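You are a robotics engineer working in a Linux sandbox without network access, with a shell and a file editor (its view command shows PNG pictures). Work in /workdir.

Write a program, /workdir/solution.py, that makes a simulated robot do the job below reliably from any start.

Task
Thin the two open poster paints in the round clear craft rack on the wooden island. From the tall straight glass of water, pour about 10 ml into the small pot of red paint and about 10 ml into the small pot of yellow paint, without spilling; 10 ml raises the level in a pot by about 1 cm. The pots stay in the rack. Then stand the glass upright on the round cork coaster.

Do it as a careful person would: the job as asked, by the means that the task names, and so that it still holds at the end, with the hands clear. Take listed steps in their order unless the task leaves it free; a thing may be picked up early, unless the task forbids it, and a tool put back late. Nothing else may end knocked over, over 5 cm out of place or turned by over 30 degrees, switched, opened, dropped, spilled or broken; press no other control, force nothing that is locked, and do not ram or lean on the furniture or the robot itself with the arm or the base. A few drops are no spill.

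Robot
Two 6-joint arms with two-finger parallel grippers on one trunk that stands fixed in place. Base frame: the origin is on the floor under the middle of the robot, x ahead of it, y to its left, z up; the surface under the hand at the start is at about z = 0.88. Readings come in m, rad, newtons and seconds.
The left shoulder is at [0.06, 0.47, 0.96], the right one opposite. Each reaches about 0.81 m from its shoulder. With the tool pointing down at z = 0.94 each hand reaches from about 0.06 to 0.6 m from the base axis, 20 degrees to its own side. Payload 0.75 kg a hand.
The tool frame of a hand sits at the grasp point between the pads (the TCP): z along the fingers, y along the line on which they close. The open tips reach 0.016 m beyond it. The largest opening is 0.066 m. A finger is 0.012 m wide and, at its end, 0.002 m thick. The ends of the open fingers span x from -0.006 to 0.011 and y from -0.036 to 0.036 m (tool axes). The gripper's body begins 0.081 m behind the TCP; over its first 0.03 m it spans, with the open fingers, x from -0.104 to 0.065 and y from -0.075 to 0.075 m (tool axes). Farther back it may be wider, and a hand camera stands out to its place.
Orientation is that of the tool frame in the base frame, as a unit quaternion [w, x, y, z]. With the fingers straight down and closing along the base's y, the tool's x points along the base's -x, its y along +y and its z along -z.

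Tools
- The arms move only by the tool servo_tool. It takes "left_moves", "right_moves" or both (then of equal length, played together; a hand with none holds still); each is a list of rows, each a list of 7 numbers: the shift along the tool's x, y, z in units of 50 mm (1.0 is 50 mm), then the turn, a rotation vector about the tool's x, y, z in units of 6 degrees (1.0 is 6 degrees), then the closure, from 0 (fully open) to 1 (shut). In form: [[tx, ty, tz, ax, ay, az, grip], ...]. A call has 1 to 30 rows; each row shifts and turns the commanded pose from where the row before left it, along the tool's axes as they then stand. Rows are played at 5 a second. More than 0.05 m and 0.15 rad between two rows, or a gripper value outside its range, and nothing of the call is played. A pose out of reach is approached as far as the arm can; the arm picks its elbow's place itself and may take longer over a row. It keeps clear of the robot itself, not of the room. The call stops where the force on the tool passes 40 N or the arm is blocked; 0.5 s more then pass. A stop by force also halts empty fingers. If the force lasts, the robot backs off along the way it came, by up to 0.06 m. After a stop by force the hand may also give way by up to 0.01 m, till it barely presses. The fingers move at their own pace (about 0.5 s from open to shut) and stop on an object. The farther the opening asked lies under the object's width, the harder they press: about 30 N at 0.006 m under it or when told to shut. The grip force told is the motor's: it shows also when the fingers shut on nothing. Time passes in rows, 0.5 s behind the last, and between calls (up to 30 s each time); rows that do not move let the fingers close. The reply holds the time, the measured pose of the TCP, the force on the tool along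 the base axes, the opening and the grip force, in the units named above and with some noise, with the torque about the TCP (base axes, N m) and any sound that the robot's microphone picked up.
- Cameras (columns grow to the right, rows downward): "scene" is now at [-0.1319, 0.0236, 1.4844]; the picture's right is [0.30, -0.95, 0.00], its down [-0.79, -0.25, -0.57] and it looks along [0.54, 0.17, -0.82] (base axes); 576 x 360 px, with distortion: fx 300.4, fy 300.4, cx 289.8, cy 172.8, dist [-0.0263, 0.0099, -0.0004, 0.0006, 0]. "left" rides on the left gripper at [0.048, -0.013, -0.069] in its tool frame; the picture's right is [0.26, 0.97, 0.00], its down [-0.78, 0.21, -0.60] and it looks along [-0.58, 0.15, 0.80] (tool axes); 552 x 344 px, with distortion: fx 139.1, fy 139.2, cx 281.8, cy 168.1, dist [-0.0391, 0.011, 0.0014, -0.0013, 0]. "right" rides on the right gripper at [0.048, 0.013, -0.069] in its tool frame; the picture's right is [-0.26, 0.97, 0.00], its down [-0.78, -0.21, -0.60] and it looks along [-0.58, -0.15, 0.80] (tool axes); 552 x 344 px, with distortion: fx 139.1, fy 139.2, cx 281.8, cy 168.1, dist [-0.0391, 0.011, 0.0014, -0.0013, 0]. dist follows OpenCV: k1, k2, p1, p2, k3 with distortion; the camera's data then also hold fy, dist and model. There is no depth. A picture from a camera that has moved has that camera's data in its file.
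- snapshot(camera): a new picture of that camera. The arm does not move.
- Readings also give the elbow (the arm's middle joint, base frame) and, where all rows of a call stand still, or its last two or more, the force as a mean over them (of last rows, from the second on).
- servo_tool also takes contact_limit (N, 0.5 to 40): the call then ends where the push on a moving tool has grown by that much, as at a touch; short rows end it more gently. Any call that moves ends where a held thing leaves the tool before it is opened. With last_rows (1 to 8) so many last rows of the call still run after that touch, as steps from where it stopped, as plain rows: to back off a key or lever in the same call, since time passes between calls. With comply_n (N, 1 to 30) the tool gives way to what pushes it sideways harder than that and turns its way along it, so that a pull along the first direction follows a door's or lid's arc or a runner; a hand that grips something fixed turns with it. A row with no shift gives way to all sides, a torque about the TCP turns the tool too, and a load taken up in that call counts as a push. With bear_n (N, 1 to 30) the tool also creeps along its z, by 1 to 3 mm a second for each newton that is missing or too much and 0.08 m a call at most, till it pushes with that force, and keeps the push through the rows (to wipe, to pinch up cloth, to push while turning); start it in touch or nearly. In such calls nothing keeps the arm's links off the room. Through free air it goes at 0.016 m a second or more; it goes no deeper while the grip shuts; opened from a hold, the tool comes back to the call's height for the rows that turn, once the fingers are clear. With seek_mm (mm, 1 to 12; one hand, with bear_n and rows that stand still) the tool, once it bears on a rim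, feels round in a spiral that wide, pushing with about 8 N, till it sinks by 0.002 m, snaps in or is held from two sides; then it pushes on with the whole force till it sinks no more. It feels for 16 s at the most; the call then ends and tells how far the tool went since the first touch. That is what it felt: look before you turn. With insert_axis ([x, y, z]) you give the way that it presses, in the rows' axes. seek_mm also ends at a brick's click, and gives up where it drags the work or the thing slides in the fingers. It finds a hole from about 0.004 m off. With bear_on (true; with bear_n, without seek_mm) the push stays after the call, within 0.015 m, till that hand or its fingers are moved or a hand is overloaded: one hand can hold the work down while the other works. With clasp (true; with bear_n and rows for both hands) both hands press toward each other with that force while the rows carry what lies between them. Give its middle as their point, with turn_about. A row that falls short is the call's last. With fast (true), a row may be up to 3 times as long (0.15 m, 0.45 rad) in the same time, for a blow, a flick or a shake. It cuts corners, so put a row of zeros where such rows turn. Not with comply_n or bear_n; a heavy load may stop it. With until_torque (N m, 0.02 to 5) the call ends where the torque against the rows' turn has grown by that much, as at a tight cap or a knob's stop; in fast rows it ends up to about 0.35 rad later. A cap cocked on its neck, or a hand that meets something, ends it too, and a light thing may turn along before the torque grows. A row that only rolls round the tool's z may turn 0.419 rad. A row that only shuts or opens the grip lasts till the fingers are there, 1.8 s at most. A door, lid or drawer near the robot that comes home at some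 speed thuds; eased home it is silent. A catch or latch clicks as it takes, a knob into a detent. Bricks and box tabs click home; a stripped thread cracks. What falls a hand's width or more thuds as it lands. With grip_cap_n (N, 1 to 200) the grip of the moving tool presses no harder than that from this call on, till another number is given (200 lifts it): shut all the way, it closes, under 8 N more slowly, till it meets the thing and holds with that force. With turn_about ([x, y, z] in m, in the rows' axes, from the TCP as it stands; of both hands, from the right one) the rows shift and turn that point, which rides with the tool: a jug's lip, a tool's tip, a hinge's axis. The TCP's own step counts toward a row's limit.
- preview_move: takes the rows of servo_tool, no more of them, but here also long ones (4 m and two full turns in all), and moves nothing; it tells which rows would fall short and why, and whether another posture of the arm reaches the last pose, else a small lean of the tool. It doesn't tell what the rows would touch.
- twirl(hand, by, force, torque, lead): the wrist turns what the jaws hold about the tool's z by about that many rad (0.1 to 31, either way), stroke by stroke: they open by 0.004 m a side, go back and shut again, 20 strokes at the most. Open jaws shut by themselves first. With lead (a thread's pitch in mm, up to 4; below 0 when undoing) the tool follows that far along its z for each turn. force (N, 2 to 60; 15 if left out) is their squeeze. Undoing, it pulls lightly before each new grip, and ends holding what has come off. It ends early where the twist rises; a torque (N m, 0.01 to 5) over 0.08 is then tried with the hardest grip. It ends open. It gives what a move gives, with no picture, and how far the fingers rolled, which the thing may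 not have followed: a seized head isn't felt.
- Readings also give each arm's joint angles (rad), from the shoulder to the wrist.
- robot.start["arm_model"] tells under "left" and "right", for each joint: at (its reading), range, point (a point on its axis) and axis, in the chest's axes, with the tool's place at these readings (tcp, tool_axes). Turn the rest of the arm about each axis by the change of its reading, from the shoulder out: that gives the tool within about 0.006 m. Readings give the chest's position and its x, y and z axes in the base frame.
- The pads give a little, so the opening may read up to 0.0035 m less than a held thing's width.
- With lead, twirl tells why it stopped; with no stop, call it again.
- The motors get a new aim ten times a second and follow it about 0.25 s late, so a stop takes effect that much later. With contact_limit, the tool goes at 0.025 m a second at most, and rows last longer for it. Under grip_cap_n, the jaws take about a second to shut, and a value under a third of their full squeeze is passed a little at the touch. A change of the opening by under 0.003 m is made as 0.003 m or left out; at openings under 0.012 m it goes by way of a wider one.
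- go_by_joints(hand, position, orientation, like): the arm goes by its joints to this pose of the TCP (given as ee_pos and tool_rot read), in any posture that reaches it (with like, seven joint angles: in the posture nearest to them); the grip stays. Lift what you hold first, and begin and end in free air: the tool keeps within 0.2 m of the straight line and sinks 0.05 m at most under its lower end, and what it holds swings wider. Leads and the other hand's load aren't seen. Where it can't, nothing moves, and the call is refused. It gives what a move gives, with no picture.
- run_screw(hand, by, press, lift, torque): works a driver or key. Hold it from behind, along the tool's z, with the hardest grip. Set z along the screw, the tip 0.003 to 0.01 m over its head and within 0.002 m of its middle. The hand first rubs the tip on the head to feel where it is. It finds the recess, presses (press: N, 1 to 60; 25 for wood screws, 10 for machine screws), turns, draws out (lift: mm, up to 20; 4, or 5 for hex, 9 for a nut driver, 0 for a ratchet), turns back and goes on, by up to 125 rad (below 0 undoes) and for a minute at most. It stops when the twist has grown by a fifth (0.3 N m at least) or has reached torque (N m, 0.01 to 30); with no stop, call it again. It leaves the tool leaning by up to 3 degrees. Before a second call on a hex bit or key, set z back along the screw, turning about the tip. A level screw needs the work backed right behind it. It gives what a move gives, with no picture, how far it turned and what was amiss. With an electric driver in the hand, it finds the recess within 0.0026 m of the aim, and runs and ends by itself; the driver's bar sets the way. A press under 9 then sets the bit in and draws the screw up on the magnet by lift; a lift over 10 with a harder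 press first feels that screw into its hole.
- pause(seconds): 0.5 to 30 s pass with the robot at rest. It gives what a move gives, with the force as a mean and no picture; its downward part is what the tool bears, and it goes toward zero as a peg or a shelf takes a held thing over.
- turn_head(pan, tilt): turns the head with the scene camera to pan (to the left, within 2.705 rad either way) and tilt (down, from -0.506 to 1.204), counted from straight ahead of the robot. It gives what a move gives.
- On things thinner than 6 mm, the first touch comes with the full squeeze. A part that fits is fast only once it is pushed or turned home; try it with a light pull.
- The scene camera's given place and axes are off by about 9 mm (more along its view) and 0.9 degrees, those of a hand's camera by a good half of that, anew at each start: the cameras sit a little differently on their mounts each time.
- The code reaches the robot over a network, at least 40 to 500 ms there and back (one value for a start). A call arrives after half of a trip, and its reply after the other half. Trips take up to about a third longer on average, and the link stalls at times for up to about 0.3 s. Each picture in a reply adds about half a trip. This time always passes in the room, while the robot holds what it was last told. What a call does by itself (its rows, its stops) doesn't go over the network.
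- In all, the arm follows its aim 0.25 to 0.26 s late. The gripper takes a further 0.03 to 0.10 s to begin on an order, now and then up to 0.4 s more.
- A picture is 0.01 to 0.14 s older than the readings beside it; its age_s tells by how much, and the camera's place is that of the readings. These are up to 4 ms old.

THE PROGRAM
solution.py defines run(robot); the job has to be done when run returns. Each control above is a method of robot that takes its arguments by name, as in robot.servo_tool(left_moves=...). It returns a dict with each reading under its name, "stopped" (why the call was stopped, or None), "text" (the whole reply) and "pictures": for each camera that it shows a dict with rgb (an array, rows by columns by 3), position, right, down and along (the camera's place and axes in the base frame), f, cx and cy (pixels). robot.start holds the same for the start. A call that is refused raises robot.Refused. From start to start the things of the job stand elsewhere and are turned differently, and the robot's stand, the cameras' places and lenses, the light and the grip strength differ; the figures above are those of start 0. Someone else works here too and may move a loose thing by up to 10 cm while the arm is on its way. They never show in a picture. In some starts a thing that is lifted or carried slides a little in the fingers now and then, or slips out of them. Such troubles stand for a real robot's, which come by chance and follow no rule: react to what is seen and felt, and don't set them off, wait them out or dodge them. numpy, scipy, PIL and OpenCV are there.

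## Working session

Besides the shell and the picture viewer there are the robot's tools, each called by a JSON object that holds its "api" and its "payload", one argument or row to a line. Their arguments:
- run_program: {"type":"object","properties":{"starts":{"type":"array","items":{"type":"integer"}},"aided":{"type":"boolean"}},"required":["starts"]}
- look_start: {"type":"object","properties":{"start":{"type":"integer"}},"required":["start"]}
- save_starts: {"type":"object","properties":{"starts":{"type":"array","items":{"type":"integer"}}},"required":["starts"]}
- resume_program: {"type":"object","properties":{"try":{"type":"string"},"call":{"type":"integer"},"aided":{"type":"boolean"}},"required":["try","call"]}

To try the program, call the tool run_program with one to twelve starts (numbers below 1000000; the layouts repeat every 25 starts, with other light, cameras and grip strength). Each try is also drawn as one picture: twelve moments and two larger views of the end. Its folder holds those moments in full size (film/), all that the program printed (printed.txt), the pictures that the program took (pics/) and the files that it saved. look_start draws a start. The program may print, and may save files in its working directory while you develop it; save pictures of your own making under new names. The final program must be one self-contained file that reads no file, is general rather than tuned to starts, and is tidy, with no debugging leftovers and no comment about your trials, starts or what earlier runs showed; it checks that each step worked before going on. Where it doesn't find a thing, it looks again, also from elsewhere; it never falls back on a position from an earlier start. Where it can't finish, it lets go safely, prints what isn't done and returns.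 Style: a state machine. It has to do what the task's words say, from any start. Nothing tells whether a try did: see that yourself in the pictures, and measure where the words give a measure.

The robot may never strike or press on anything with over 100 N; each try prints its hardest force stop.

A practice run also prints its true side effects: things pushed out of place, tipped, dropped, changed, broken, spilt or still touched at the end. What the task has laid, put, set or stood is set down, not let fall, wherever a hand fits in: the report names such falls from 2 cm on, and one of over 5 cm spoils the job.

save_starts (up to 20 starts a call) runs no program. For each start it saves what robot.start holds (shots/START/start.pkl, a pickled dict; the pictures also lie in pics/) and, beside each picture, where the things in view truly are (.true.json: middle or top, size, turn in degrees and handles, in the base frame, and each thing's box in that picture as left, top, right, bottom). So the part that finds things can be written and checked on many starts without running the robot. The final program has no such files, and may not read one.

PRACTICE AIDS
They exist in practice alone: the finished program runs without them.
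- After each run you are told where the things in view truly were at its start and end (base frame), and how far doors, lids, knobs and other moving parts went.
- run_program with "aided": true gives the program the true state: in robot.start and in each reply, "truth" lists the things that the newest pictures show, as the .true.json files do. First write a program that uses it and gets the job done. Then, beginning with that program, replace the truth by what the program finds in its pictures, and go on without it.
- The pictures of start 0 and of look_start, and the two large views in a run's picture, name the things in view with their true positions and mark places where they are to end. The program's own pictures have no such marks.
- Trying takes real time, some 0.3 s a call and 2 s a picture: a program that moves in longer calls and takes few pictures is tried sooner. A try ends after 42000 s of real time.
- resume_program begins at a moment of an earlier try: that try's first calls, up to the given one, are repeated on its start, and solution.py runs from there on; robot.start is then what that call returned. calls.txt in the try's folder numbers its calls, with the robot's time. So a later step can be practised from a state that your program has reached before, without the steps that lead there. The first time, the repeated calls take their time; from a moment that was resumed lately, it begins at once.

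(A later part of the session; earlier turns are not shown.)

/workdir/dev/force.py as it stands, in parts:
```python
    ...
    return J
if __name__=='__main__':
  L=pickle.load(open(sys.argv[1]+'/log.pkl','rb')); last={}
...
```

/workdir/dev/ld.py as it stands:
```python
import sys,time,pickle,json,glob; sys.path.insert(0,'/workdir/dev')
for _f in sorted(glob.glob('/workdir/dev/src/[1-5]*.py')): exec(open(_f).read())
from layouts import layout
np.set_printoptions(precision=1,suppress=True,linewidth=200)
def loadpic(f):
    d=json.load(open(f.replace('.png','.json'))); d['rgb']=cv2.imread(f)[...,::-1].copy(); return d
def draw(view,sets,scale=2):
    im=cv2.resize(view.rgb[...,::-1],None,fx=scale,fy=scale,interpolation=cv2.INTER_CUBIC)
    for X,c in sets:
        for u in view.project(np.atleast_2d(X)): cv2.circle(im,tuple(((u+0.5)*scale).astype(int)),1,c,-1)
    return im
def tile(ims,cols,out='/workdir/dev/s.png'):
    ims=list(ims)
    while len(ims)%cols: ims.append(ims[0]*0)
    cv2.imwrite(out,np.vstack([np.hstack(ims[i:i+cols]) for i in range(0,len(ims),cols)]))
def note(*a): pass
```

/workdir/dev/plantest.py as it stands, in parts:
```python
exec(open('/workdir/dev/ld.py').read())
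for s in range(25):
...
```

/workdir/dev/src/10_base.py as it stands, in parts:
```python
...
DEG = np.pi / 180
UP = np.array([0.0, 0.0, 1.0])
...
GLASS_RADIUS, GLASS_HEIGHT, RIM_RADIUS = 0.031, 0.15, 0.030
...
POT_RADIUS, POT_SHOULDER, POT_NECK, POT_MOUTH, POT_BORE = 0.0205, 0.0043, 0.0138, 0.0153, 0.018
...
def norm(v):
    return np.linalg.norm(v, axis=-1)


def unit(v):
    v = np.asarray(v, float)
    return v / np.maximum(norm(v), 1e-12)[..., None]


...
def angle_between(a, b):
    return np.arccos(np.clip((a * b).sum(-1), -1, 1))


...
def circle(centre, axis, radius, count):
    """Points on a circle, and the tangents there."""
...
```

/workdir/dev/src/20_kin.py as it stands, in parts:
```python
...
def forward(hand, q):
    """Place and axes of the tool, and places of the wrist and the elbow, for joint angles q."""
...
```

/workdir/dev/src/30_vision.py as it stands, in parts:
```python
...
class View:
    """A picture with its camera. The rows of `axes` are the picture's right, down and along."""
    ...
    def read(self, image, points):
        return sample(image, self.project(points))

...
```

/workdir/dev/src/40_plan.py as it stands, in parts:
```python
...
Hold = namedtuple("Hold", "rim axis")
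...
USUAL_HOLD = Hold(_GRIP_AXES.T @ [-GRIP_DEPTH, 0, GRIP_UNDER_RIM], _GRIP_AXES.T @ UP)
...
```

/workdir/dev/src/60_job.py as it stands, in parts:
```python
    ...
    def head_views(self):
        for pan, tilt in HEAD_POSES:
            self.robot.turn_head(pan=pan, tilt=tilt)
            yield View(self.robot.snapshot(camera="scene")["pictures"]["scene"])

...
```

{"api": "run_program", "payload": {
  "starts": [9,0],
  "aided": true
}}

```text
start 9: the program ran to its end; ended at 145 s after 83 calls; force stops 0; side effects: highball tipped; spilled 67 ml or g; highball is still touched; something was spilt; picture: runs/016_start9/film.png
truly, at the start (base frame, m): tall glass middle [0.483, -0.159, 0.955], turned -110.0 degrees; poster paint pot middle [0.335, 0.108, 0.92], turned -90.0 degrees; poster paint pot middle [0.35, -0.03, 0.92], turned -90.0 degrees; coaster middle [0.599, -0.369, 0.883], turned 61.0 degrees; art brush middle [0.422, -0.067, 0.967], turned -90.0 degrees; wooden craft stick middle [0.4, -0.023, 0.983], turned -90.0 degrees; wooden craft stick middle [0.411, -0.024, 0.983], turned -90.0 degrees; wooden craft stick middle [0.422, -0.025, 0.984], turned -90.0 degrees; wooden craft stick middle [0.433, -0.025, 0.984], turned -90.0 degrees; paint pot lid middle [0.35, 0.31, 0.886], turned -90.0 degrees; paint pot lid middle [0.326, 0.013, 0.951], turned -90.0 degrees; paint pot lid middle [0.367, 0.03, 0.951], turned -90.0 degrees; poster paint pot middle [0.326, 0.013, 0.92], turned -90.0 degrees; glue cap middle [0.457, 0.031, 1.023], turned -90.0 degrees; green pencil middle [0.467, -0.007, 0.971], turned -90.0 degrees; paint pot lid middle [0.35, 0.25, 0.886], turned -90.0 degrees
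truly, at the end (base frame, m): tall glass middle [0.421, -0.199, 1.1], turned -156.0 degrees; poster paint pot middle [0.321, 0.025, 0.92], turned -44.0 degrees; poster paint pot middle [0.432, -0.047, 0.92], turned -39.0 degrees; coaster middle [0.599, -0.369, 0.883], turned 61.0 degrees; paint pot lid middle [0.383, -0.048, 0.951], turned -44.0 degrees; wooden craft stick middle [0.466, -0.013, 0.982], turned -46.0 degrees; wooden craft stick middle [0.472, -0.009, 0.983], turned -45.0 degrees; wooden craft stick middle [0.477, -0.005, 0.984], turned -45.0 degrees; wooden craft stick middle [0.485, 0.001, 0.984], turned -44.0 degrees; paint pot lid middle [0.4, -0.006, 0.951], turned -44.0 degrees; paint pot lid middle [0.344, -0.02, 0.951], turned -44.0 degrees; poster paint pot middle [0.383, -0.048, 0.92], turned -44.0 degrees; glue cap middle [0.413, 0.064, 1.029], turned -44.0 degrees; glue cap middle [0.462, 0.058, 1.023], turned -44.0 degrees; poster paint pot middle [0.4, -0.006, 0.92], turned -44.0 degrees; poster paint pot middle [0.344, -0.02, 0.92], turned -44.0 degrees
truly, parts that move: craft turntable turns from 0 (shut) to 360 (open) degrees: -0 at the start, -0 to -0 on the way, -0 at the end
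aim: the yellow pot was lost from sight
recover: the right arm was stopped (it fell behind its aim)
aim: the right arm was stopped (it fell behind its aim)
aim: the right arm has no clear way to the yellow pot
recover: the right arm was stopped (it fell behind its aim)
recover: the right arm was stopped (it fell behind its aim)
recover: the right arm was stopped (it fell behind its aim)
hand_over: the right arm was stopped (it fell behind its aim)
hand_over: the right arm was stopped (it fell behind its aim)
hand_over: the right arm was stopped (it fell behind its aim)
give_up: the right arm was stopped (it fell behind its aim)
Not done: the yellow paint has not got its 10 ml; the glass is not on the coaster

start 0: the program ran to its end; ended at 347 s after 201 calls; force stops 0; side effects: none; picture: runs/016_start0/film.png
truly, at the start (base frame, m): tall glass middle [0.393, -0.059, 0.955], turned 12.0 degrees; poster paint pot middle [0.328, 0.258, 0.92], turned -90.0 degrees; poster paint pot middle [0.343, 0.12, 0.92], turned -90.0 degrees; coaster middle [0.522, -0.134, 0.883], turned 153.0 degrees; paint pot lid middle [0.319, 0.163, 0.951], turned -90.0 degrees; wooden craft stick middle [0.393, 0.127, 0.983], turned -90.0 degrees; wooden craft stick middle [0.404, 0.126, 0.983], turned -90.0 degrees; paint pot lid middle [0.312, 0.21, 0.951], turned -90.0 degrees; glue cap middle [0.42, 0.22, 1.029], turned -90.0 degrees; wooden craft stick middle [0.415, 0.125, 0.984], turned -90.0 degrees; paint pot lid middle [0.361, 0.18, 0.951], turned -90.0 degrees; wooden craft stick middle [0.426, 0.125, 0.984], turned -90.0 degrees; glue cap middle [0.45, 0.181, 1.023], turned -90.0 degrees; art brush middle [0.415, 0.083, 0.967], turned -90.0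 degrees; poster paint pot middle [0.319, 0.163, 0.92], turned -90.0 degrees; glue cap middle [0.414, 0.288, 1.029], turned -90.0 degrees
truly, at the end (base frame, m): tall glass middle [0.418, -0.066, 0.955], turned -3.0 degrees; poster paint pot middle [0.328, 0.258, 0.92], turned -90.0 degrees; poster paint pot middle [0.343, 0.12, 0.92], turned -90.0 degrees; coaster middle [0.522, -0.134, 0.883], turned 153.0 degrees; glue cap middle [0.414, 0.288, 1.029], turned -90.0 degrees; glue cap middle [0.42, 0.22, 1.029], turned -90.0 degrees; paint pot lid middle [0.35, 0.46, 0.886], turned -90.0 degrees; craft glue bottle middle [0.414, 0.288, 0.954], turned -90.0 degrees; paint pot lid middle [0.35, 0.4, 0.886], turned -90.0 degrees; glue cap middle [0.45, 0.181, 1.023], turned -90.0 degrees; paint pot lid middle [0.312, 0.21, 0.951], turned -90.0 degrees; tacky glue bottle middle [0.42, 0.22, 0.956], turned -90.0 degrees; paint pot lid middle [0.361, 0.18, 0.951], turned -90.0 degrees; poster paint pot middle [0.312, 0.21, 0.92], turned -90.0 degrees; paint pot lid middle [0.319, 0.163, 0.951], turned -90.0 degrees; paper glue bottle middle [0.45, 0.181, 0.953], turned -90.0 degrees
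truly, parts that move: craft turntable turns from 0 (shut) to 360 (open) degrees: -0 at the start, -0 to -0 on the way, -0 at the end
take: the glass does not stand where it was seen
take: the glass is not between the fingers
aim: the hand's camera does not show the yellow pot
aim: the hand's camera does not show the yellow pot
aim: the hand's camera does not show the yellow pot
aim: the hand's camera does not show the yellow pot
set_on_coaster: the place for the glass cannot be reached
set_on_coaster: the place for the glass cannot be reached
set_on_coaster: the place for the glass cannot be reached
set_on_coaster: the place for the glass cannot be reached
Not done: the glass is not on the coaster
```

```bash
cd /workdir; ls runs | tail -3
```

```text
015_start9
016_start0
016_start9
```

```bash
cd /workdir; cut -c1-200 runs/016_start9/say.txt | sed -n '38,140p'
```

```text
  46.0   52 #74 play right 22 [ 0.773  0.035  1.997 -2.112  0.389 -0.934] [ 1.625 40.846 13.53  -4.218  8.409  9.   ] 0.06 None
  46.0   53 #77 hold [33.982 -0.434 -9.356] [ 55.616  -0.84  -13.745] 0.486
  46.0   53 #78 STATE choose
  46.0   53 #79 STATE aim
  46.0   53 #80 way -40.0 45.0 0.013 1.0 10.667
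  46.0   54 #81 route right [ 0.773  0.035  1.997 -2.112  0.389 -0.934] [array([ 0.868,  0.042,  1.616, -1.538,  0.812, -1.308]), array([ 1.085,  0.012,  1.26 , -1.202,  0.648, -1.327]), array([ 1.328
  50.0   58 #83 play right 14 [ 0.867  0.035  1.611 -1.529  0.805 -1.318] [-2.709  7.515  8.508  4.562 -6.652 -0.767] 0.06 None
  53.8   63 #85 play right 16 [ 1.091  0.016  1.264 -1.21   0.656 -1.337] [  3.241  37.837  12.239  -3.475   8.958 -11.01 ] 0.06 None
  59.9   71 #87 play right 28 [ 1.328  0.492  0.911 -0.286  1.016 -1.789] [  3.354   6.883   5.848 -13.937   5.759  -5.803] 0.06 None
  59.9   72 #90 hold [34.148  0.092 -9.458] [ 54.946   0.591 -16.229] 0.481
  59.9   72 #91 sight pot [12.886  4.987 -2.126] 0.758
  59.9   73 #92 way -40.0 45.0 0.013 1.0 10.372
  63.7   78 #94 play right 14 [ 1.225  0.614  0.927 -0.164  0.866 -1.752] [  4.475   8.073  -2.236 -15.711  22.06  -11.9  ] 0.06 None
  63.7   79 #97 hold [34.097  0.116 -9.509] [ 55.282  -0.126 -15.057] 0.493
  63.7   79 #98 pot red [335.015 111.124 941.916] [-0.218  3.929] 0.848
  63.7   79 #99 miss [ 6.989 -3.127 57.609]
  65.7   81 #101 play right 6 [ 1.246  0.653  0.953 -0.218  0.819 -1.696] [ -4.816  14.016 -19.923   0.98   22.181 -19.912] 0.06 None
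  65.7   82 #104 hold [34.213  0.061 -9.377] [ 55.493  -0.178 -14.257] 0.483
  65.7   83 #105 pot red [335.817 110.084 941.803] [0.875 2.914] 0.894
  65.7   83 #106 miss [ 0.666  5.047 28.694]
  67.3   85 #108 play right 4 [ 1.251  0.653  1.012 -0.25   0.782 -1.662] [ -2.871   7.927 -10.714  -0.5    13.899 -20.284] 0.06 None
  67.3   85 #111 hold [34.209  0.012 -9.331] [ 55.568  -0.177 -13.962] 0.436
  67.3   86 #112 pot red [335.134 110.75  942.902] [0.676 1.386] 0.667
  67.3   86 #113 miss [-0.72   0.141  7.794]
  68.7   88 #115 play right 3 [ 1.253  0.66   1.028 -0.267  0.764 -1.632] [ -0.444  10.313 -13.373  -7.31   19.027  -9.74 ] 0.06 None
  68.7   88 #118 hold [34.139 -0.061 -9.32 ] [ 55.342   0.047 -14.834] 0.353
  68.7   88 #119 pot red [333.452 109.779 948.565] [4.693 0.416] 0.545
  68.7   88 #120 miss [-1.941 -0.556 -8.244]
  70.3   91 #122 play right 4 [ 1.236  0.66   1.033 -0.183  0.766 -1.693] [  6.025  54.366  -9.309 -20.848  10.442   3.413] 0.06 None
  71.5   92 #124 play right 3 [ 1.232  0.651  1.028 -0.169  0.77  -1.705] [  3.922  63.419  -0.246 -12.386  13.857  -5.434] 0.06 None
  71.5   93 #127 hold [34.252  0.105 -9.529] [ 55.394  -0.003 -14.638] 0.385
  71.5   93 #128 pot red [334.95  109.882 943.306] [1.53  0.587] 0.53
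  71.5   93 #129 miss [-0.567 -0.027 -0.616]
  71.5   93 #130 STATE pour
  71.5   94 #133 dry red 62.604
  73.0   96 #135 play right 3 [ 1.23   0.644  1.019 -0.164  0.777 -1.761] [ 1.922 58.655  3.556 -9.937  6.031  1.012] 0.06 None
  74.9   98 #137 play right 6 [ 1.23   0.639  0.904 -0.148  0.901 -1.803] [ 1.417 52.972 10.077 -9.713  2.133 -7.066] 0.06 None
  77.1  102 #139 play right 8 [ 1.29   0.504  0.916 -0.185  1.033 -1.946] [-1.727 53.015 -1.315 -7.532  1.601 -9.82 ] 0.06 None
  77.1  102 #140 STATE choose
  77.1  102 #141 STATE aim
  77.1  102 #142 way 80.0 -75.0 0.013 1.0 7.156
  77.1  102 #143 route right [ 1.29   0.504  0.916 -0.185  1.033 -1.946] [array([ 1.369,  0.402,  1.048, -0.395,  1.269, -2.016]), array([ 1.337,  0.335,  1.464, -1.24 ,  1.636, -2.312])]
  79.9  109 #145 play right 8 [ 1.374  0.4    1.042 -0.391  1.271 -2.009] [ 3.214 51.023 -7.373 -3.71   3.829 -2.943] 0.06 None
  85.5  116 #147 play right 25 [ 1.328  0.323  1.461 -1.22   1.63  -2.306] [  1.59   39.468 -10.404  16.024  -2.08    2.913] 0.06 None
  85.5  117 #150 hold [35.39  -1.438 -9.42 ] [ 55.577  -2.601 -13.685] 0.035
  85.5  117 #151 hold [20.914 -2.179 -7.817] [ 51.09   11.64  -23.176] 0.452
  85.5  117 #152 sight pot [-16.158  -9.122  65.2  ] 0.0
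  87.6  120 #154 play right 6 [ 1.325  0.222  1.613 -1.225  1.607 -2.253] [ 3.522 36.296 -2.661 10.124  3.4    3.919] 0.06 None
  87.6  121 #157 hold [21.276 -1.174 -8.358] [ 51.548  12.404 -21.72 ] 0.473
  87.6  121 #158 sight pot [-2.553 -1.013  6.408] 0.712
  87.6  121 #159 way 92.0 -75.0 0.013 1.0 4.54
  93.0  147 #161 play right 21 [ 1.332  0.476  1.367 -1.241  1.539 -2.684] [-2.103  5.438  2.367 10.882  1.842 11.319] 0.06 None
  93.0  149 #164 hold [21.108 -2.736 -6.808] [ 51.626  10.429 -22.557] 0.48
  93.0  149 #165 pot yellow [351.972 -25.885 943.605] [-0.009 -1.148] 0.742
  93.0  149 #166 miss [ 0.211  0.569 66.15 ]
  95.2  182 #168 play right 7 [ 1.333  0.525  1.419 -1.236  1.52  -2.543] [-1.487  0.261 -6.673  2.877  0.464  1.629] 0.06 None
  95.2  183 #171 hold [21.114  0.046 -6.368] [ 51.317  14.883 -20.686] 0.499
  95.2  183 #172 pot yellow [364.613 -30.835 925.623] [-2.673 -0.218] 0.47
  95.2  183 #173 miss [-10.791   4.354  45.995]
  97.4  219 #175 play right 7 [ 1.307  0.564  1.504 -1.307  1.45  -2.505] [  0.62    0.41  -13.194  -0.313   6.26    4.361] 0.06 None
  97.4  220 #178 hold [21.01   0.022 -6.812] [ 51.267  14.577 -21.024] 0.482
  97.4  220 #179 pot yellow [359.82  -33.122 947.156] [-0.215  1.113] 0.318
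  97.4  220 #180 STATE recover
  99.3  254 #182 play right 6 [ 1.306  0.534  1.471 -1.286  1.468 -2.595] [-0.38  48.466  1.978  3.176 -7.696 11.871] 0.06 None
 103.5  360 #184 play right 30 [ 1.302  0.483  1.489 -1.286  1.48  -3.047] [  4.34  104.035  -8.18   14.334 -16.322 742.601] 0.06 None
 103.5  360 #185 STATE recover
 110.1  532 #187 play right 30 [ 1.304  0.426  1.487 -1.297  1.494 -0.627] [  2.     -2.599   6.307 -12.051   2.852 -21.872] 0.06 None
 112.1  582 #189 play right 7 [ 1.304  0.424  1.485 -1.293  1.494 -0.382] [  2.     -3.994   4.976  -8.158   2.493 -29.92 ] 0.06 None
 113.8  626 #191 play right 6 [ 1.304  0.401  1.414 -1.279  1.524 -0.49 ] [  3.345   3.744  16.454 -12.298  -3.892  -6.362] 0.06 None
 115.4  665 #193 play right 5 [ 1.286  0.487  1.203 -1.272  1.541 -0.702] [  3.909 -34.762   4.316  -9.347  -1.544 -20.417] 0.06 None
 115.4  668 #196 hold [21.163 -0.151 -6.671] [ 52.33   13.573 -18.976] 0.489
 115.4  668 #197 STATE choose
 115.4  668 #198 STATE aim
 115.4  669 #199 way 84.0 -75.0 0.013 1.0 7.092
 115.4  669 #200 route right [ 1.286  0.487  1.203 -1.272  1.541 -0.702] [array([ 1.329,  0.37 ,  1.351, -1.233,  1.664, -2.654])]
 122.7  812 #202 play right 30 [ 1.33   0.401  1.328 -1.241  1.648 -2.372] [  3.529   6.416  -8.476 -12.096  -0.564  -2.648] 0.06 None
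 125.1  859 #204 play right 9 [ 1.337  0.375  1.361 -1.237  1.665 -2.632] [  4.686  -3.769   4.548 -13.372  -0.137   1.177] 0.06 None
 125.1  862 #207 hold [ 16.822   4.066 -21.963] [ 41.955  21.267 -32.715] 0.563
 125.1  862 #208 sight pot [ 85.372 -15.483  -2.699] 0.773
 125.1  863 #209 way 84.0 -75.0 0.013 1.0 7.092
 131.6  989 #211 play right 26 [ 1.133  0.723  0.944 -1.189  1.745 -3.049] [  8.651 -55.855  41.156  -2.01  -18.147  21.856] 0.06 None
 131.6  992 #214 hold [ 15.      6.437 -27.299] [ 34.599  28.174 -35.943] 0.785
 131.6  993 #215 pot yellow [434.383 -44.105 944.612] [-0.87  -1.994] 0.727
 131.6  993 #216 miss [-7.983 -8.47  65.311]
 133.2 1025 #218 play right 10 [ 1.131  0.724  0.949 -1.189  1.747 -3.051] [  14.706 -197.142  171.87   -13.111  -78.948  204.327] 0.06 None
 133.2 1025 #219 STATE recover
 133.9 1041 #221 play right 6 [ 1.131  0.726  0.949 -1.189  1.747 -3.051] [ -0.    -19.503 142.898  26.401 -58.159 126.438] 0.06 None
 135.7 1079 #223 play right 6 [ 1.107  0.646  1.103 -1.199  1.751 -3.046] [  1.956  33.589 128.018  27.422 -54.994 124.395] 0.06 None
 135.7 1081 #226 hold [ 14.872   6.457 -27.48 ] [ 34.192  28.357 -36.188] 0.803
 135.7 1081 #227 STATE choose
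 135.7 1081 #228 STATE aim
 135.7 1082 #229 STATE recover
 137.9 1129 #231 play right 6 [ 1.107  0.625  1.127 -1.208  1.777 -3.051] [  1.956  31.574 173.243  37.857 -65.589 158.465] 0.06 None
 137.9 1129 #232 STATE recover
 138.7 1145 #234 play right 6 [ 1.107  0.609  1.124 -1.215  1.787 -3.053] [ -0.     36.618 146.483  42.586 -80.685 162.664] 0.06 None
 138.7 1145 #235 STATE recover
 139.4 1164 #237 play right 6 [ 1.107  0.592  1.124 -1.22   1.796 -3.051] [ -0.     32.759 154.39   46.134 -81.621 169.16 ] 0.06 None
 139.4 1164 #238 STATE recover
 139.4 1167 #241 hold [ 14.904   6.515 -27.399] [ 34.358  28.505 -35.914] 0.758
 139.4 1167 #242 STATE choose
 139.4 1167 #243 STATE hand_over
 139.4 1168 #244 relay [ 0.404 -0.148  0.881] 0.02 69
 139.4 1168 #245 route right [ 1.107  0.592  1.124 -1.22   1.796 -3.051] [array([ 1.055,  0.453,  1.041, -0.889,  1.828, -2.152])]
```

View /workdir/runs/016_start9/film.png

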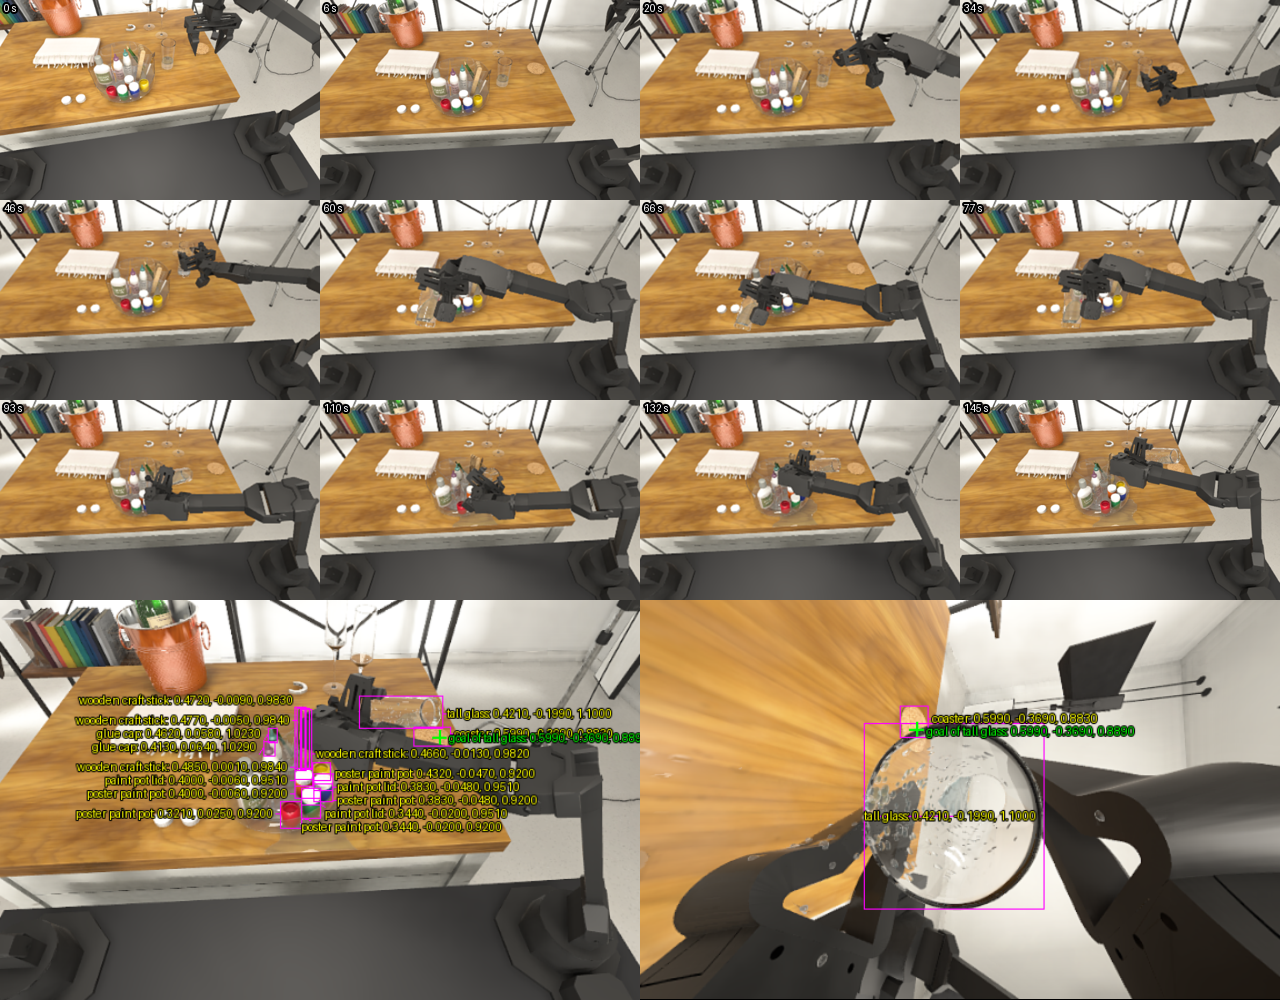

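```bash
cd /workdir; cat > dev/ev.py <<'EOF'
exec(open('/workdir/dev/ld.py').read())
def load(run):
    return pickle.load(open(f'/workdir/runs/{run}/log.pkl','rb'))
def views(L):
    """yields (index, hand, View, q, truth, notes until next view)"""
    out=[]
    for i,e in enumerate(L):
        if e[0]=='view':
            j=i-1
            while L[j][0]!='snapshot': j-=1
            rep=L[j][2]; notes=[]
            for f in L[i+1:]:
                if f[0]=='note': notes.append(f[1])
                else: break
            out.append((i+1,e[1],View(rep['pictures'][e[1]],e[2],e[3]),e[4],rep.get('truth',[]),notes))
    return out
def holdof(n):
    a=np.array(n[2])*DEG; return Hold(np.array(n[1])*1e-3,unit(a))
if __name__=='__main__':
    L=load(sys.argv[1]); lo,hi=(int(x) for x in sys.argv[2:4]) if len(sys.argv)>3 else (0,1e9); ims=[]
    for i,h,v,q,T,N in views(L):
        if not lo<=i<=hi: continue
        p,R=forward(h,q)[:2]; g=[t for t in T if t['name']=='tall glass']; H=[n for n in N if n[0]=='hold']; sets=[]
        s='%4d %s '%(i,h[0])
        if H:
            hd=holdof(H[-1]); ax=R@hd.axis; c=p+R@hd.rim-0.075*ax; sets.append((circle(p+R@hd.rim,ax,RIM_RADIUS,40)[0],(0,255,0)))
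            s+='rim %s ax %s seen %.2f tilt %.1f'%(hd.rim*1e3,hd.axis/DEG,H[-1][3],angle_between(ax,UP)/DEG)
            if g: s+=' true %d dc %s'%(g[0]['tilt'],(c-g[0]['centre'])*1e3)
        for n in N:
            if n[0]=='pot':
                P=[np.array(t['centre']) for t in T if t['name']=='poster paint pot']; m=np.array(n[2])*1e-3
                if P: s+=' pot %s %.2f'%((m-min(P,key=lambda x:norm(x-m))-[0,0,0.024])*1e3,n[4])
                sets.append((circle(m,UP,POT_MOUTH,24)[0],(255,0,0)))
            if n[0]=='rim':
                m=np.array(n[1])*1e-3; s+='standing seen %.2f'%n[3]; sets.append((circle(m,unit(np.r_[np.array(n[2])*DEG,1]),RIM_RADIUS,40)[0],(0,255,0)))
                if g: s+=' dc %s'%((m-0.075*UP-g[0]['centre'])*1e3)
        print(s); im=draw(v,sets,2); cv2.putText(im,str(i),(5,30),0,1,(0,0,255),2); ims.append(im)
    if len(ims)<=9: tile([cv2.resize(m,None,fx=.6,fy=.6,interpolation=cv2.INTER_AREA) for m in ims] if len(ims)>2 else ims,2 if len(ims)<=6 else 3)
EOF
python dev/ev.py 016_start9 0 180; python dev/ev.py 016_start9 126 178 >/dev/null
```

```text
  24 r 
  34 r standing seen 0.29 dc [-9.8  2.8  0.6]
  39 r standing seen 0.33 dc [-6.6  4.2 -0.7]
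  44 r standing seen 0.35 dc [-5.8  3.8 -1.7]
  49 r standing seen 0.36 dc [-8.   3.4 -0.5]
  54 r standing seen 0.28 dc [-7.3  3.4 -0.8]
  61 r standing seen 0.42 dc [-4.6  4.7 -1.3]
  66 r rim [34.3 -0.4 -9.2] ax [ 55.8  -0.7 -13.1] seen 0.36 tilt 1.9 true 1 dc [-3.7  3.7 -0.9]
  71 r rim [34.2 -0.3 -9.6] ax [ 55.8  -0.5 -13.1] seen 0.41 tilt 1.9 true 2 dc [-3.3  4.  -1.4]
  76 r rim [34.  -0.4 -9.4] ax [ 55.6  -0.8 -13.7] seen 0.49 tilt 2.1 true 2 dc [-1.5  3.9 -0.8]
  89 r rim [34.1  0.1 -9.5] ax [ 54.9   0.6 -16.2] seen 0.48 tilt 53.8 true 57 dc [ 2.   5.4 -3.2]
  96 r rim [34.1  0.1 -9.5] ax [ 55.3  -0.1 -15.1] seen 0.49 tilt 62.4 true 65 dc [ 1.   3.4 -1.7] pot [ 0.   3.1 -2.1] 0.85
 103 r rim [34.2  0.1 -9.4] ax [ 55.5  -0.2 -14.3] seen 0.48 tilt 61.9 true 64 dc [ 1.2  2.  -2.9] pot [ 0.8  2.1 -2.2] 0.89
 110 r rim [34.2  0.  -9.3] ax [ 55.6  -0.2 -14. ] seen 0.44 tilt 61.6 true 63 dc [-0.1  2.  -0.6] pot [ 0.1  2.7 -1.1] 0.67
 117 r rim [34.1 -0.1 -9.3] ax [ 55.3   0.  -14.8] seen 0.35 tilt 61.2 true 63 dc [-0.   3.4 -1.7] pot [-1.5  1.8  4.6] 0.55
 126 r rim [34.3  0.1 -9.5] ax [ 55.4  -0.  -14.6] seen 0.39 tilt 64.2 true 66 dc [ 0.7  2.3 -2.5] pot [-0.   1.9 -0.7] 0.53
 132 r 
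 149 r rim [20.9 -2.2 -7.8] ax [ 51.1  11.6 -23.2] seen 0.45 tilt 40.6 true 57 dc [-14.4   6.9 -18.5]
 156 r rim [21.3 -1.2 -8.4] ax [ 51.5  12.4 -21.7] seen 0.47 tilt 39.7 true 57 dc [-16.9   7.9 -17.9]
 163 r rim [21.1 -2.7 -6.8] ax [ 51.6  10.4 -22.6] seen 0.48 tilt 63.3 true 71 dc [-17.3  -4.8 -15.7] pot [ 2.   4.1 -0.4] 0.74
 170 r rim [21.1  0.  -6.4] ax [ 51.3  14.9 -20.7] seen 0.50 tilt 57.1 true 70 dc [-19.9  -0.6 -17.6] pot [ 10.6   2.2 -18.4] 0.47
 177 r rim [21.   0.  -6.8] ax [ 51.3  14.6 -21. ] seen 0.48 tilt 61.6 true 74 dc [-18.4  -2.8 -18. ] pot [-2.2  5.9  3.2] 0.32
```

View /workdir/dev/s.png

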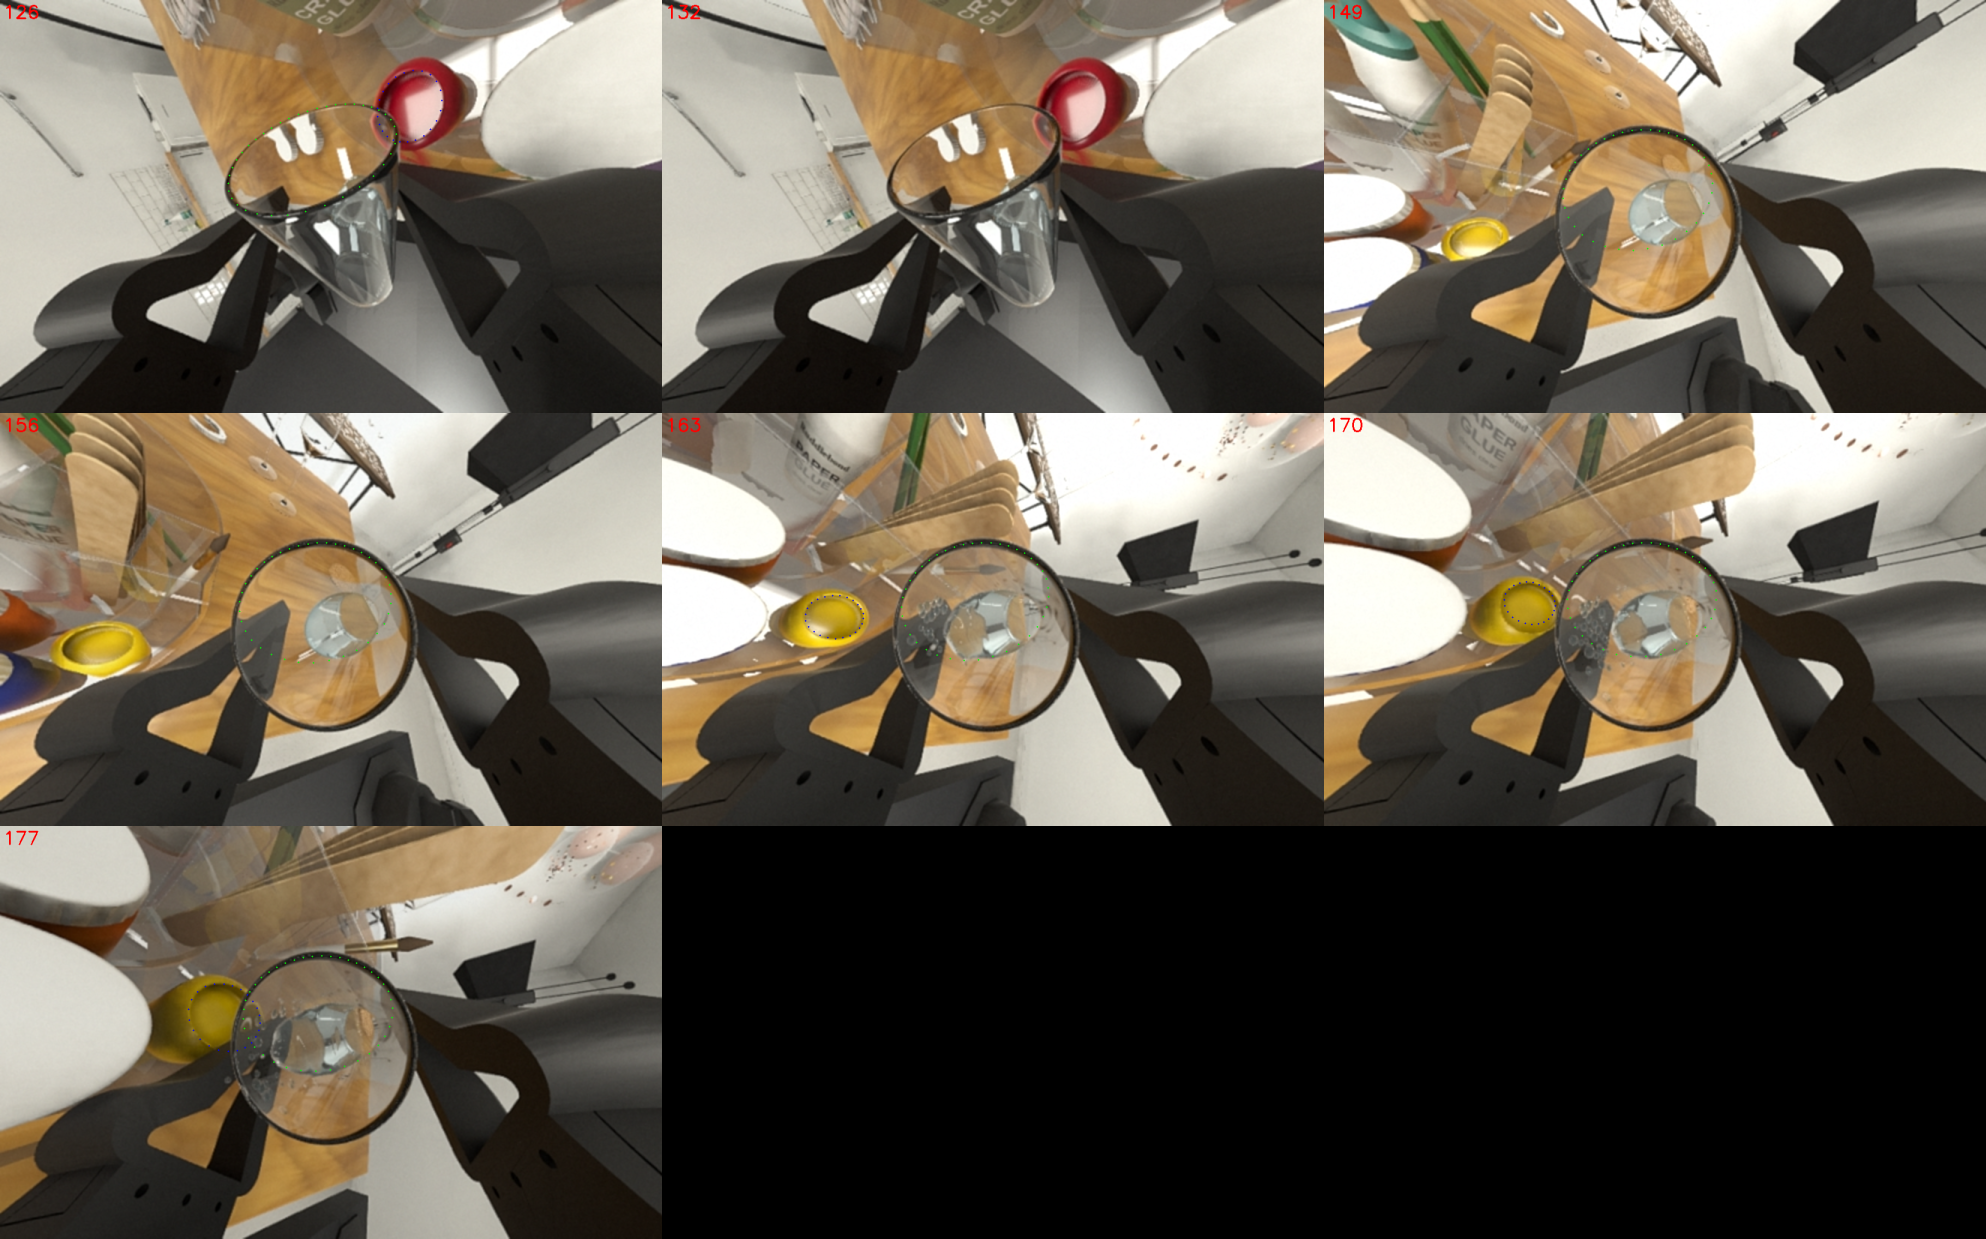

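```bash
cd /workdir; cat > dev/tq.py <<'EOF'
exec(open('/workdir/dev/ev.py').read().split("if __name__")[0])
np.set_printoptions(precision=2,suppress=True,linewidth=220)
L=load(sys.argv[1]); last=None
for i,e in enumerate(L[:int(sys.argv[2])]):
    if e[0]=='note' and e[1][0]=='play' and e[1][5]<0.064:
        h,q=e[1][1],np.array(e[1][3])
        if last is not None:
            Q=last+np.linspace(0,1,9)[:,None]*(q-last); R=forward(h,Q)[1]; ax=R@USUAL_HOLD.axis
            print(i+1,'tq',(np.cross(ax,UP)*R[:,:,1]).sum(1),'tilt',np.round(angle_between(ax,UP)/DEG).astype(int)[::2],L[i-1][2][h+'_gripper_force'])
        last=q
EOF
python dev/tq.py 016_start9 150; python dev/tq.py 015_start9 200 | tail -22
```

```text
69 tq [0.   0.01 0.01 0.01 0.02 0.02 0.03 0.03 0.03] tilt [1 1 2 2 2] 30.3
74 tq [0.03 0.03 0.03 0.03 0.03 0.03 0.03 0.03 0.03] tilt [2 3 3 2 2] 30.2
83 tq [ 0.03 -0.02 -0.06 -0.1  -0.12 -0.14 -0.14 -0.14 -0.12] tilt [ 2  4  9 12 15] 30.3
85 tq [-0.12 -0.12 -0.12 -0.13 -0.13 -0.14 -0.15 -0.17 -0.18] tilt [15 21 28 35 42] 30.1
87 tq [-0.18 -0.08  0.02  0.13  0.23  0.34  0.44  0.53  0.62] tilt [42 42 44 49 57] 29.7
94 tq [0.62 0.62 0.63 0.63 0.64 0.64 0.65 0.65 0.66] tilt [57 59 61 63 65] 30.0
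101 tq [0.66 0.66 0.66 0.66 0.66 0.66 0.66 0.66 0.66] tilt [65 65 64 64 64] 30.1
108 tq [0.66 0.66 0.66 0.66 0.66 0.66 0.67 0.67 0.67] tilt [64 64 64 63 63] 30.0
115 tq [0.67 0.67 0.67 0.67 0.67 0.67 0.67 0.67 0.67] tilt [63 63 63 63 63] 30.1
122 tq [0.67 0.67 0.68 0.68 0.68 0.69 0.69 0.69 0.69] tilt [63 64 65 65 66] 29.4
124 tq [0.69 0.69 0.69 0.69 0.69 0.69 0.69 0.69 0.69] tilt [66 66 66 66 66] 29.5
135 tq [0.69 0.69 0.69 0.69 0.69 0.68 0.68 0.68 0.68] tilt [66 66 65 65 64] 29.9
137 tq [0.68 0.68 0.68 0.68 0.68 0.68 0.68 0.68 0.68] tilt [64 64 64 64 64] 29.9
139 tq [0.68 0.68 0.68 0.67 0.67 0.67 0.66 0.66 0.66] tilt [64 62 60 58 57] 30.4
145 tq [0.66 0.67 0.68 0.69 0.7  0.7  0.71 0.71 0.71] tilt [57 54 52 50 48] 28.8
147 tq [0.71 0.69 0.66 0.61 0.55 0.48 0.39 0.3  0.21] tilt [48 42 41 46 54] 29.0
128 tq [0.28 0.28 0.28 0.29 0.29 0.29 0.29 0.3  0.3 ] tilt [55 55 55 54 54] 30.3
131 tq [0.3  0.3  0.29 0.29 0.29 0.29 0.29 0.29 0.29] tilt [54 54 54 54 55] 30.3
133 tq [0.29 0.29 0.29 0.29 0.29 0.29 0.3  0.3  0.3 ] tilt [55 54 54 54 54] 29.0
135 tq [0.3 0.3 0.3 0.3 0.3 0.3 0.3 0.3 0.3] tilt [54 54 54 54 54] 29.7
137 tq [0.3  0.29 0.29 0.29 0.29 0.29 0.29 0.29 0.28] tilt [54 54 54 54 54] 29.9
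146 tq [0.28 0.28 0.28 0.27 0.27 0.27 0.26 0.26 0.26] tilt [54 53 52 52 51] 30.2
149 tq [0.26 0.26 0.26 0.27 0.27 0.27 0.28 0.28 0.28] tilt [51 50 50 50 49] 29.8
151 tq [0.28 0.29 0.29 0.29 0.29 0.29 0.29 0.29 0.29] tilt [49 49 49 49 48] 29.8
153 tq [0.29 0.3  0.3  0.3  0.3  0.3  0.3  0.3  0.3 ] tilt [48 48 48 48 47] 29.9
156 tq [0.3  0.3  0.3  0.31 0.31 0.31 0.31 0.32 0.32] tilt [47 47 46 46 45] 29.7
159 tq [0.32 0.32 0.33 0.33 0.34 0.34 0.35 0.35 0.36] tilt [45 44 44 43 42] 29.5
162 tq [0.36 0.36 0.36 0.36 0.36 0.36 0.37 0.37 0.37] tilt [42 42 42 42 42] 29.4
164 tq [0.37 0.37 0.37 0.37 0.37 0.37 0.37 0.37 0.37] tilt [42 42 42 41 41] 29.7
167 tq [0.37 0.37 0.37 0.38 0.38 0.38 0.38 0.38 0.39] tilt [41 41 40 40 40] 29.3
169 tq [0.39 0.39 0.39 0.39 0.39 0.39 0.39 0.39 0.39] tilt [40 40 39 39 39] 29.3
171 tq [0.39 0.39 0.39 0.4  0.4  0.4  0.41 0.41 0.41] tilt [39 39 39 38 38] 29.0
174 tq [0.41 0.41 0.41 0.41 0.41 0.41 0.41 0.41 0.41] tilt [38 38 38 38 38] 29.7
176 tq [0.41 0.41 0.41 0.41 0.41 0.41 0.41 0.41 0.41] tilt [38 38 38 38 38] 29.4
178 tq [0.41 0.41 0.42 0.42 0.43 0.43 0.44 0.44 0.44] tilt [38 37 37 36 36] 29.5
181 tq [0.44 0.44 0.44 0.44 0.44 0.44 0.44 0.44 0.44] tilt [36 36 36 36 36] 29.2
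183 tq [0.44 0.44 0.44 0.44 0.44 0.44 0.44 0.44 0.44] tilt [36 36 36 36 36] 28.6
185 tq [0.44 0.44 0.45 0.45 0.46 0.46 0.46 0.47 0.47] tilt [36 35 34 34 33] 28.8
```

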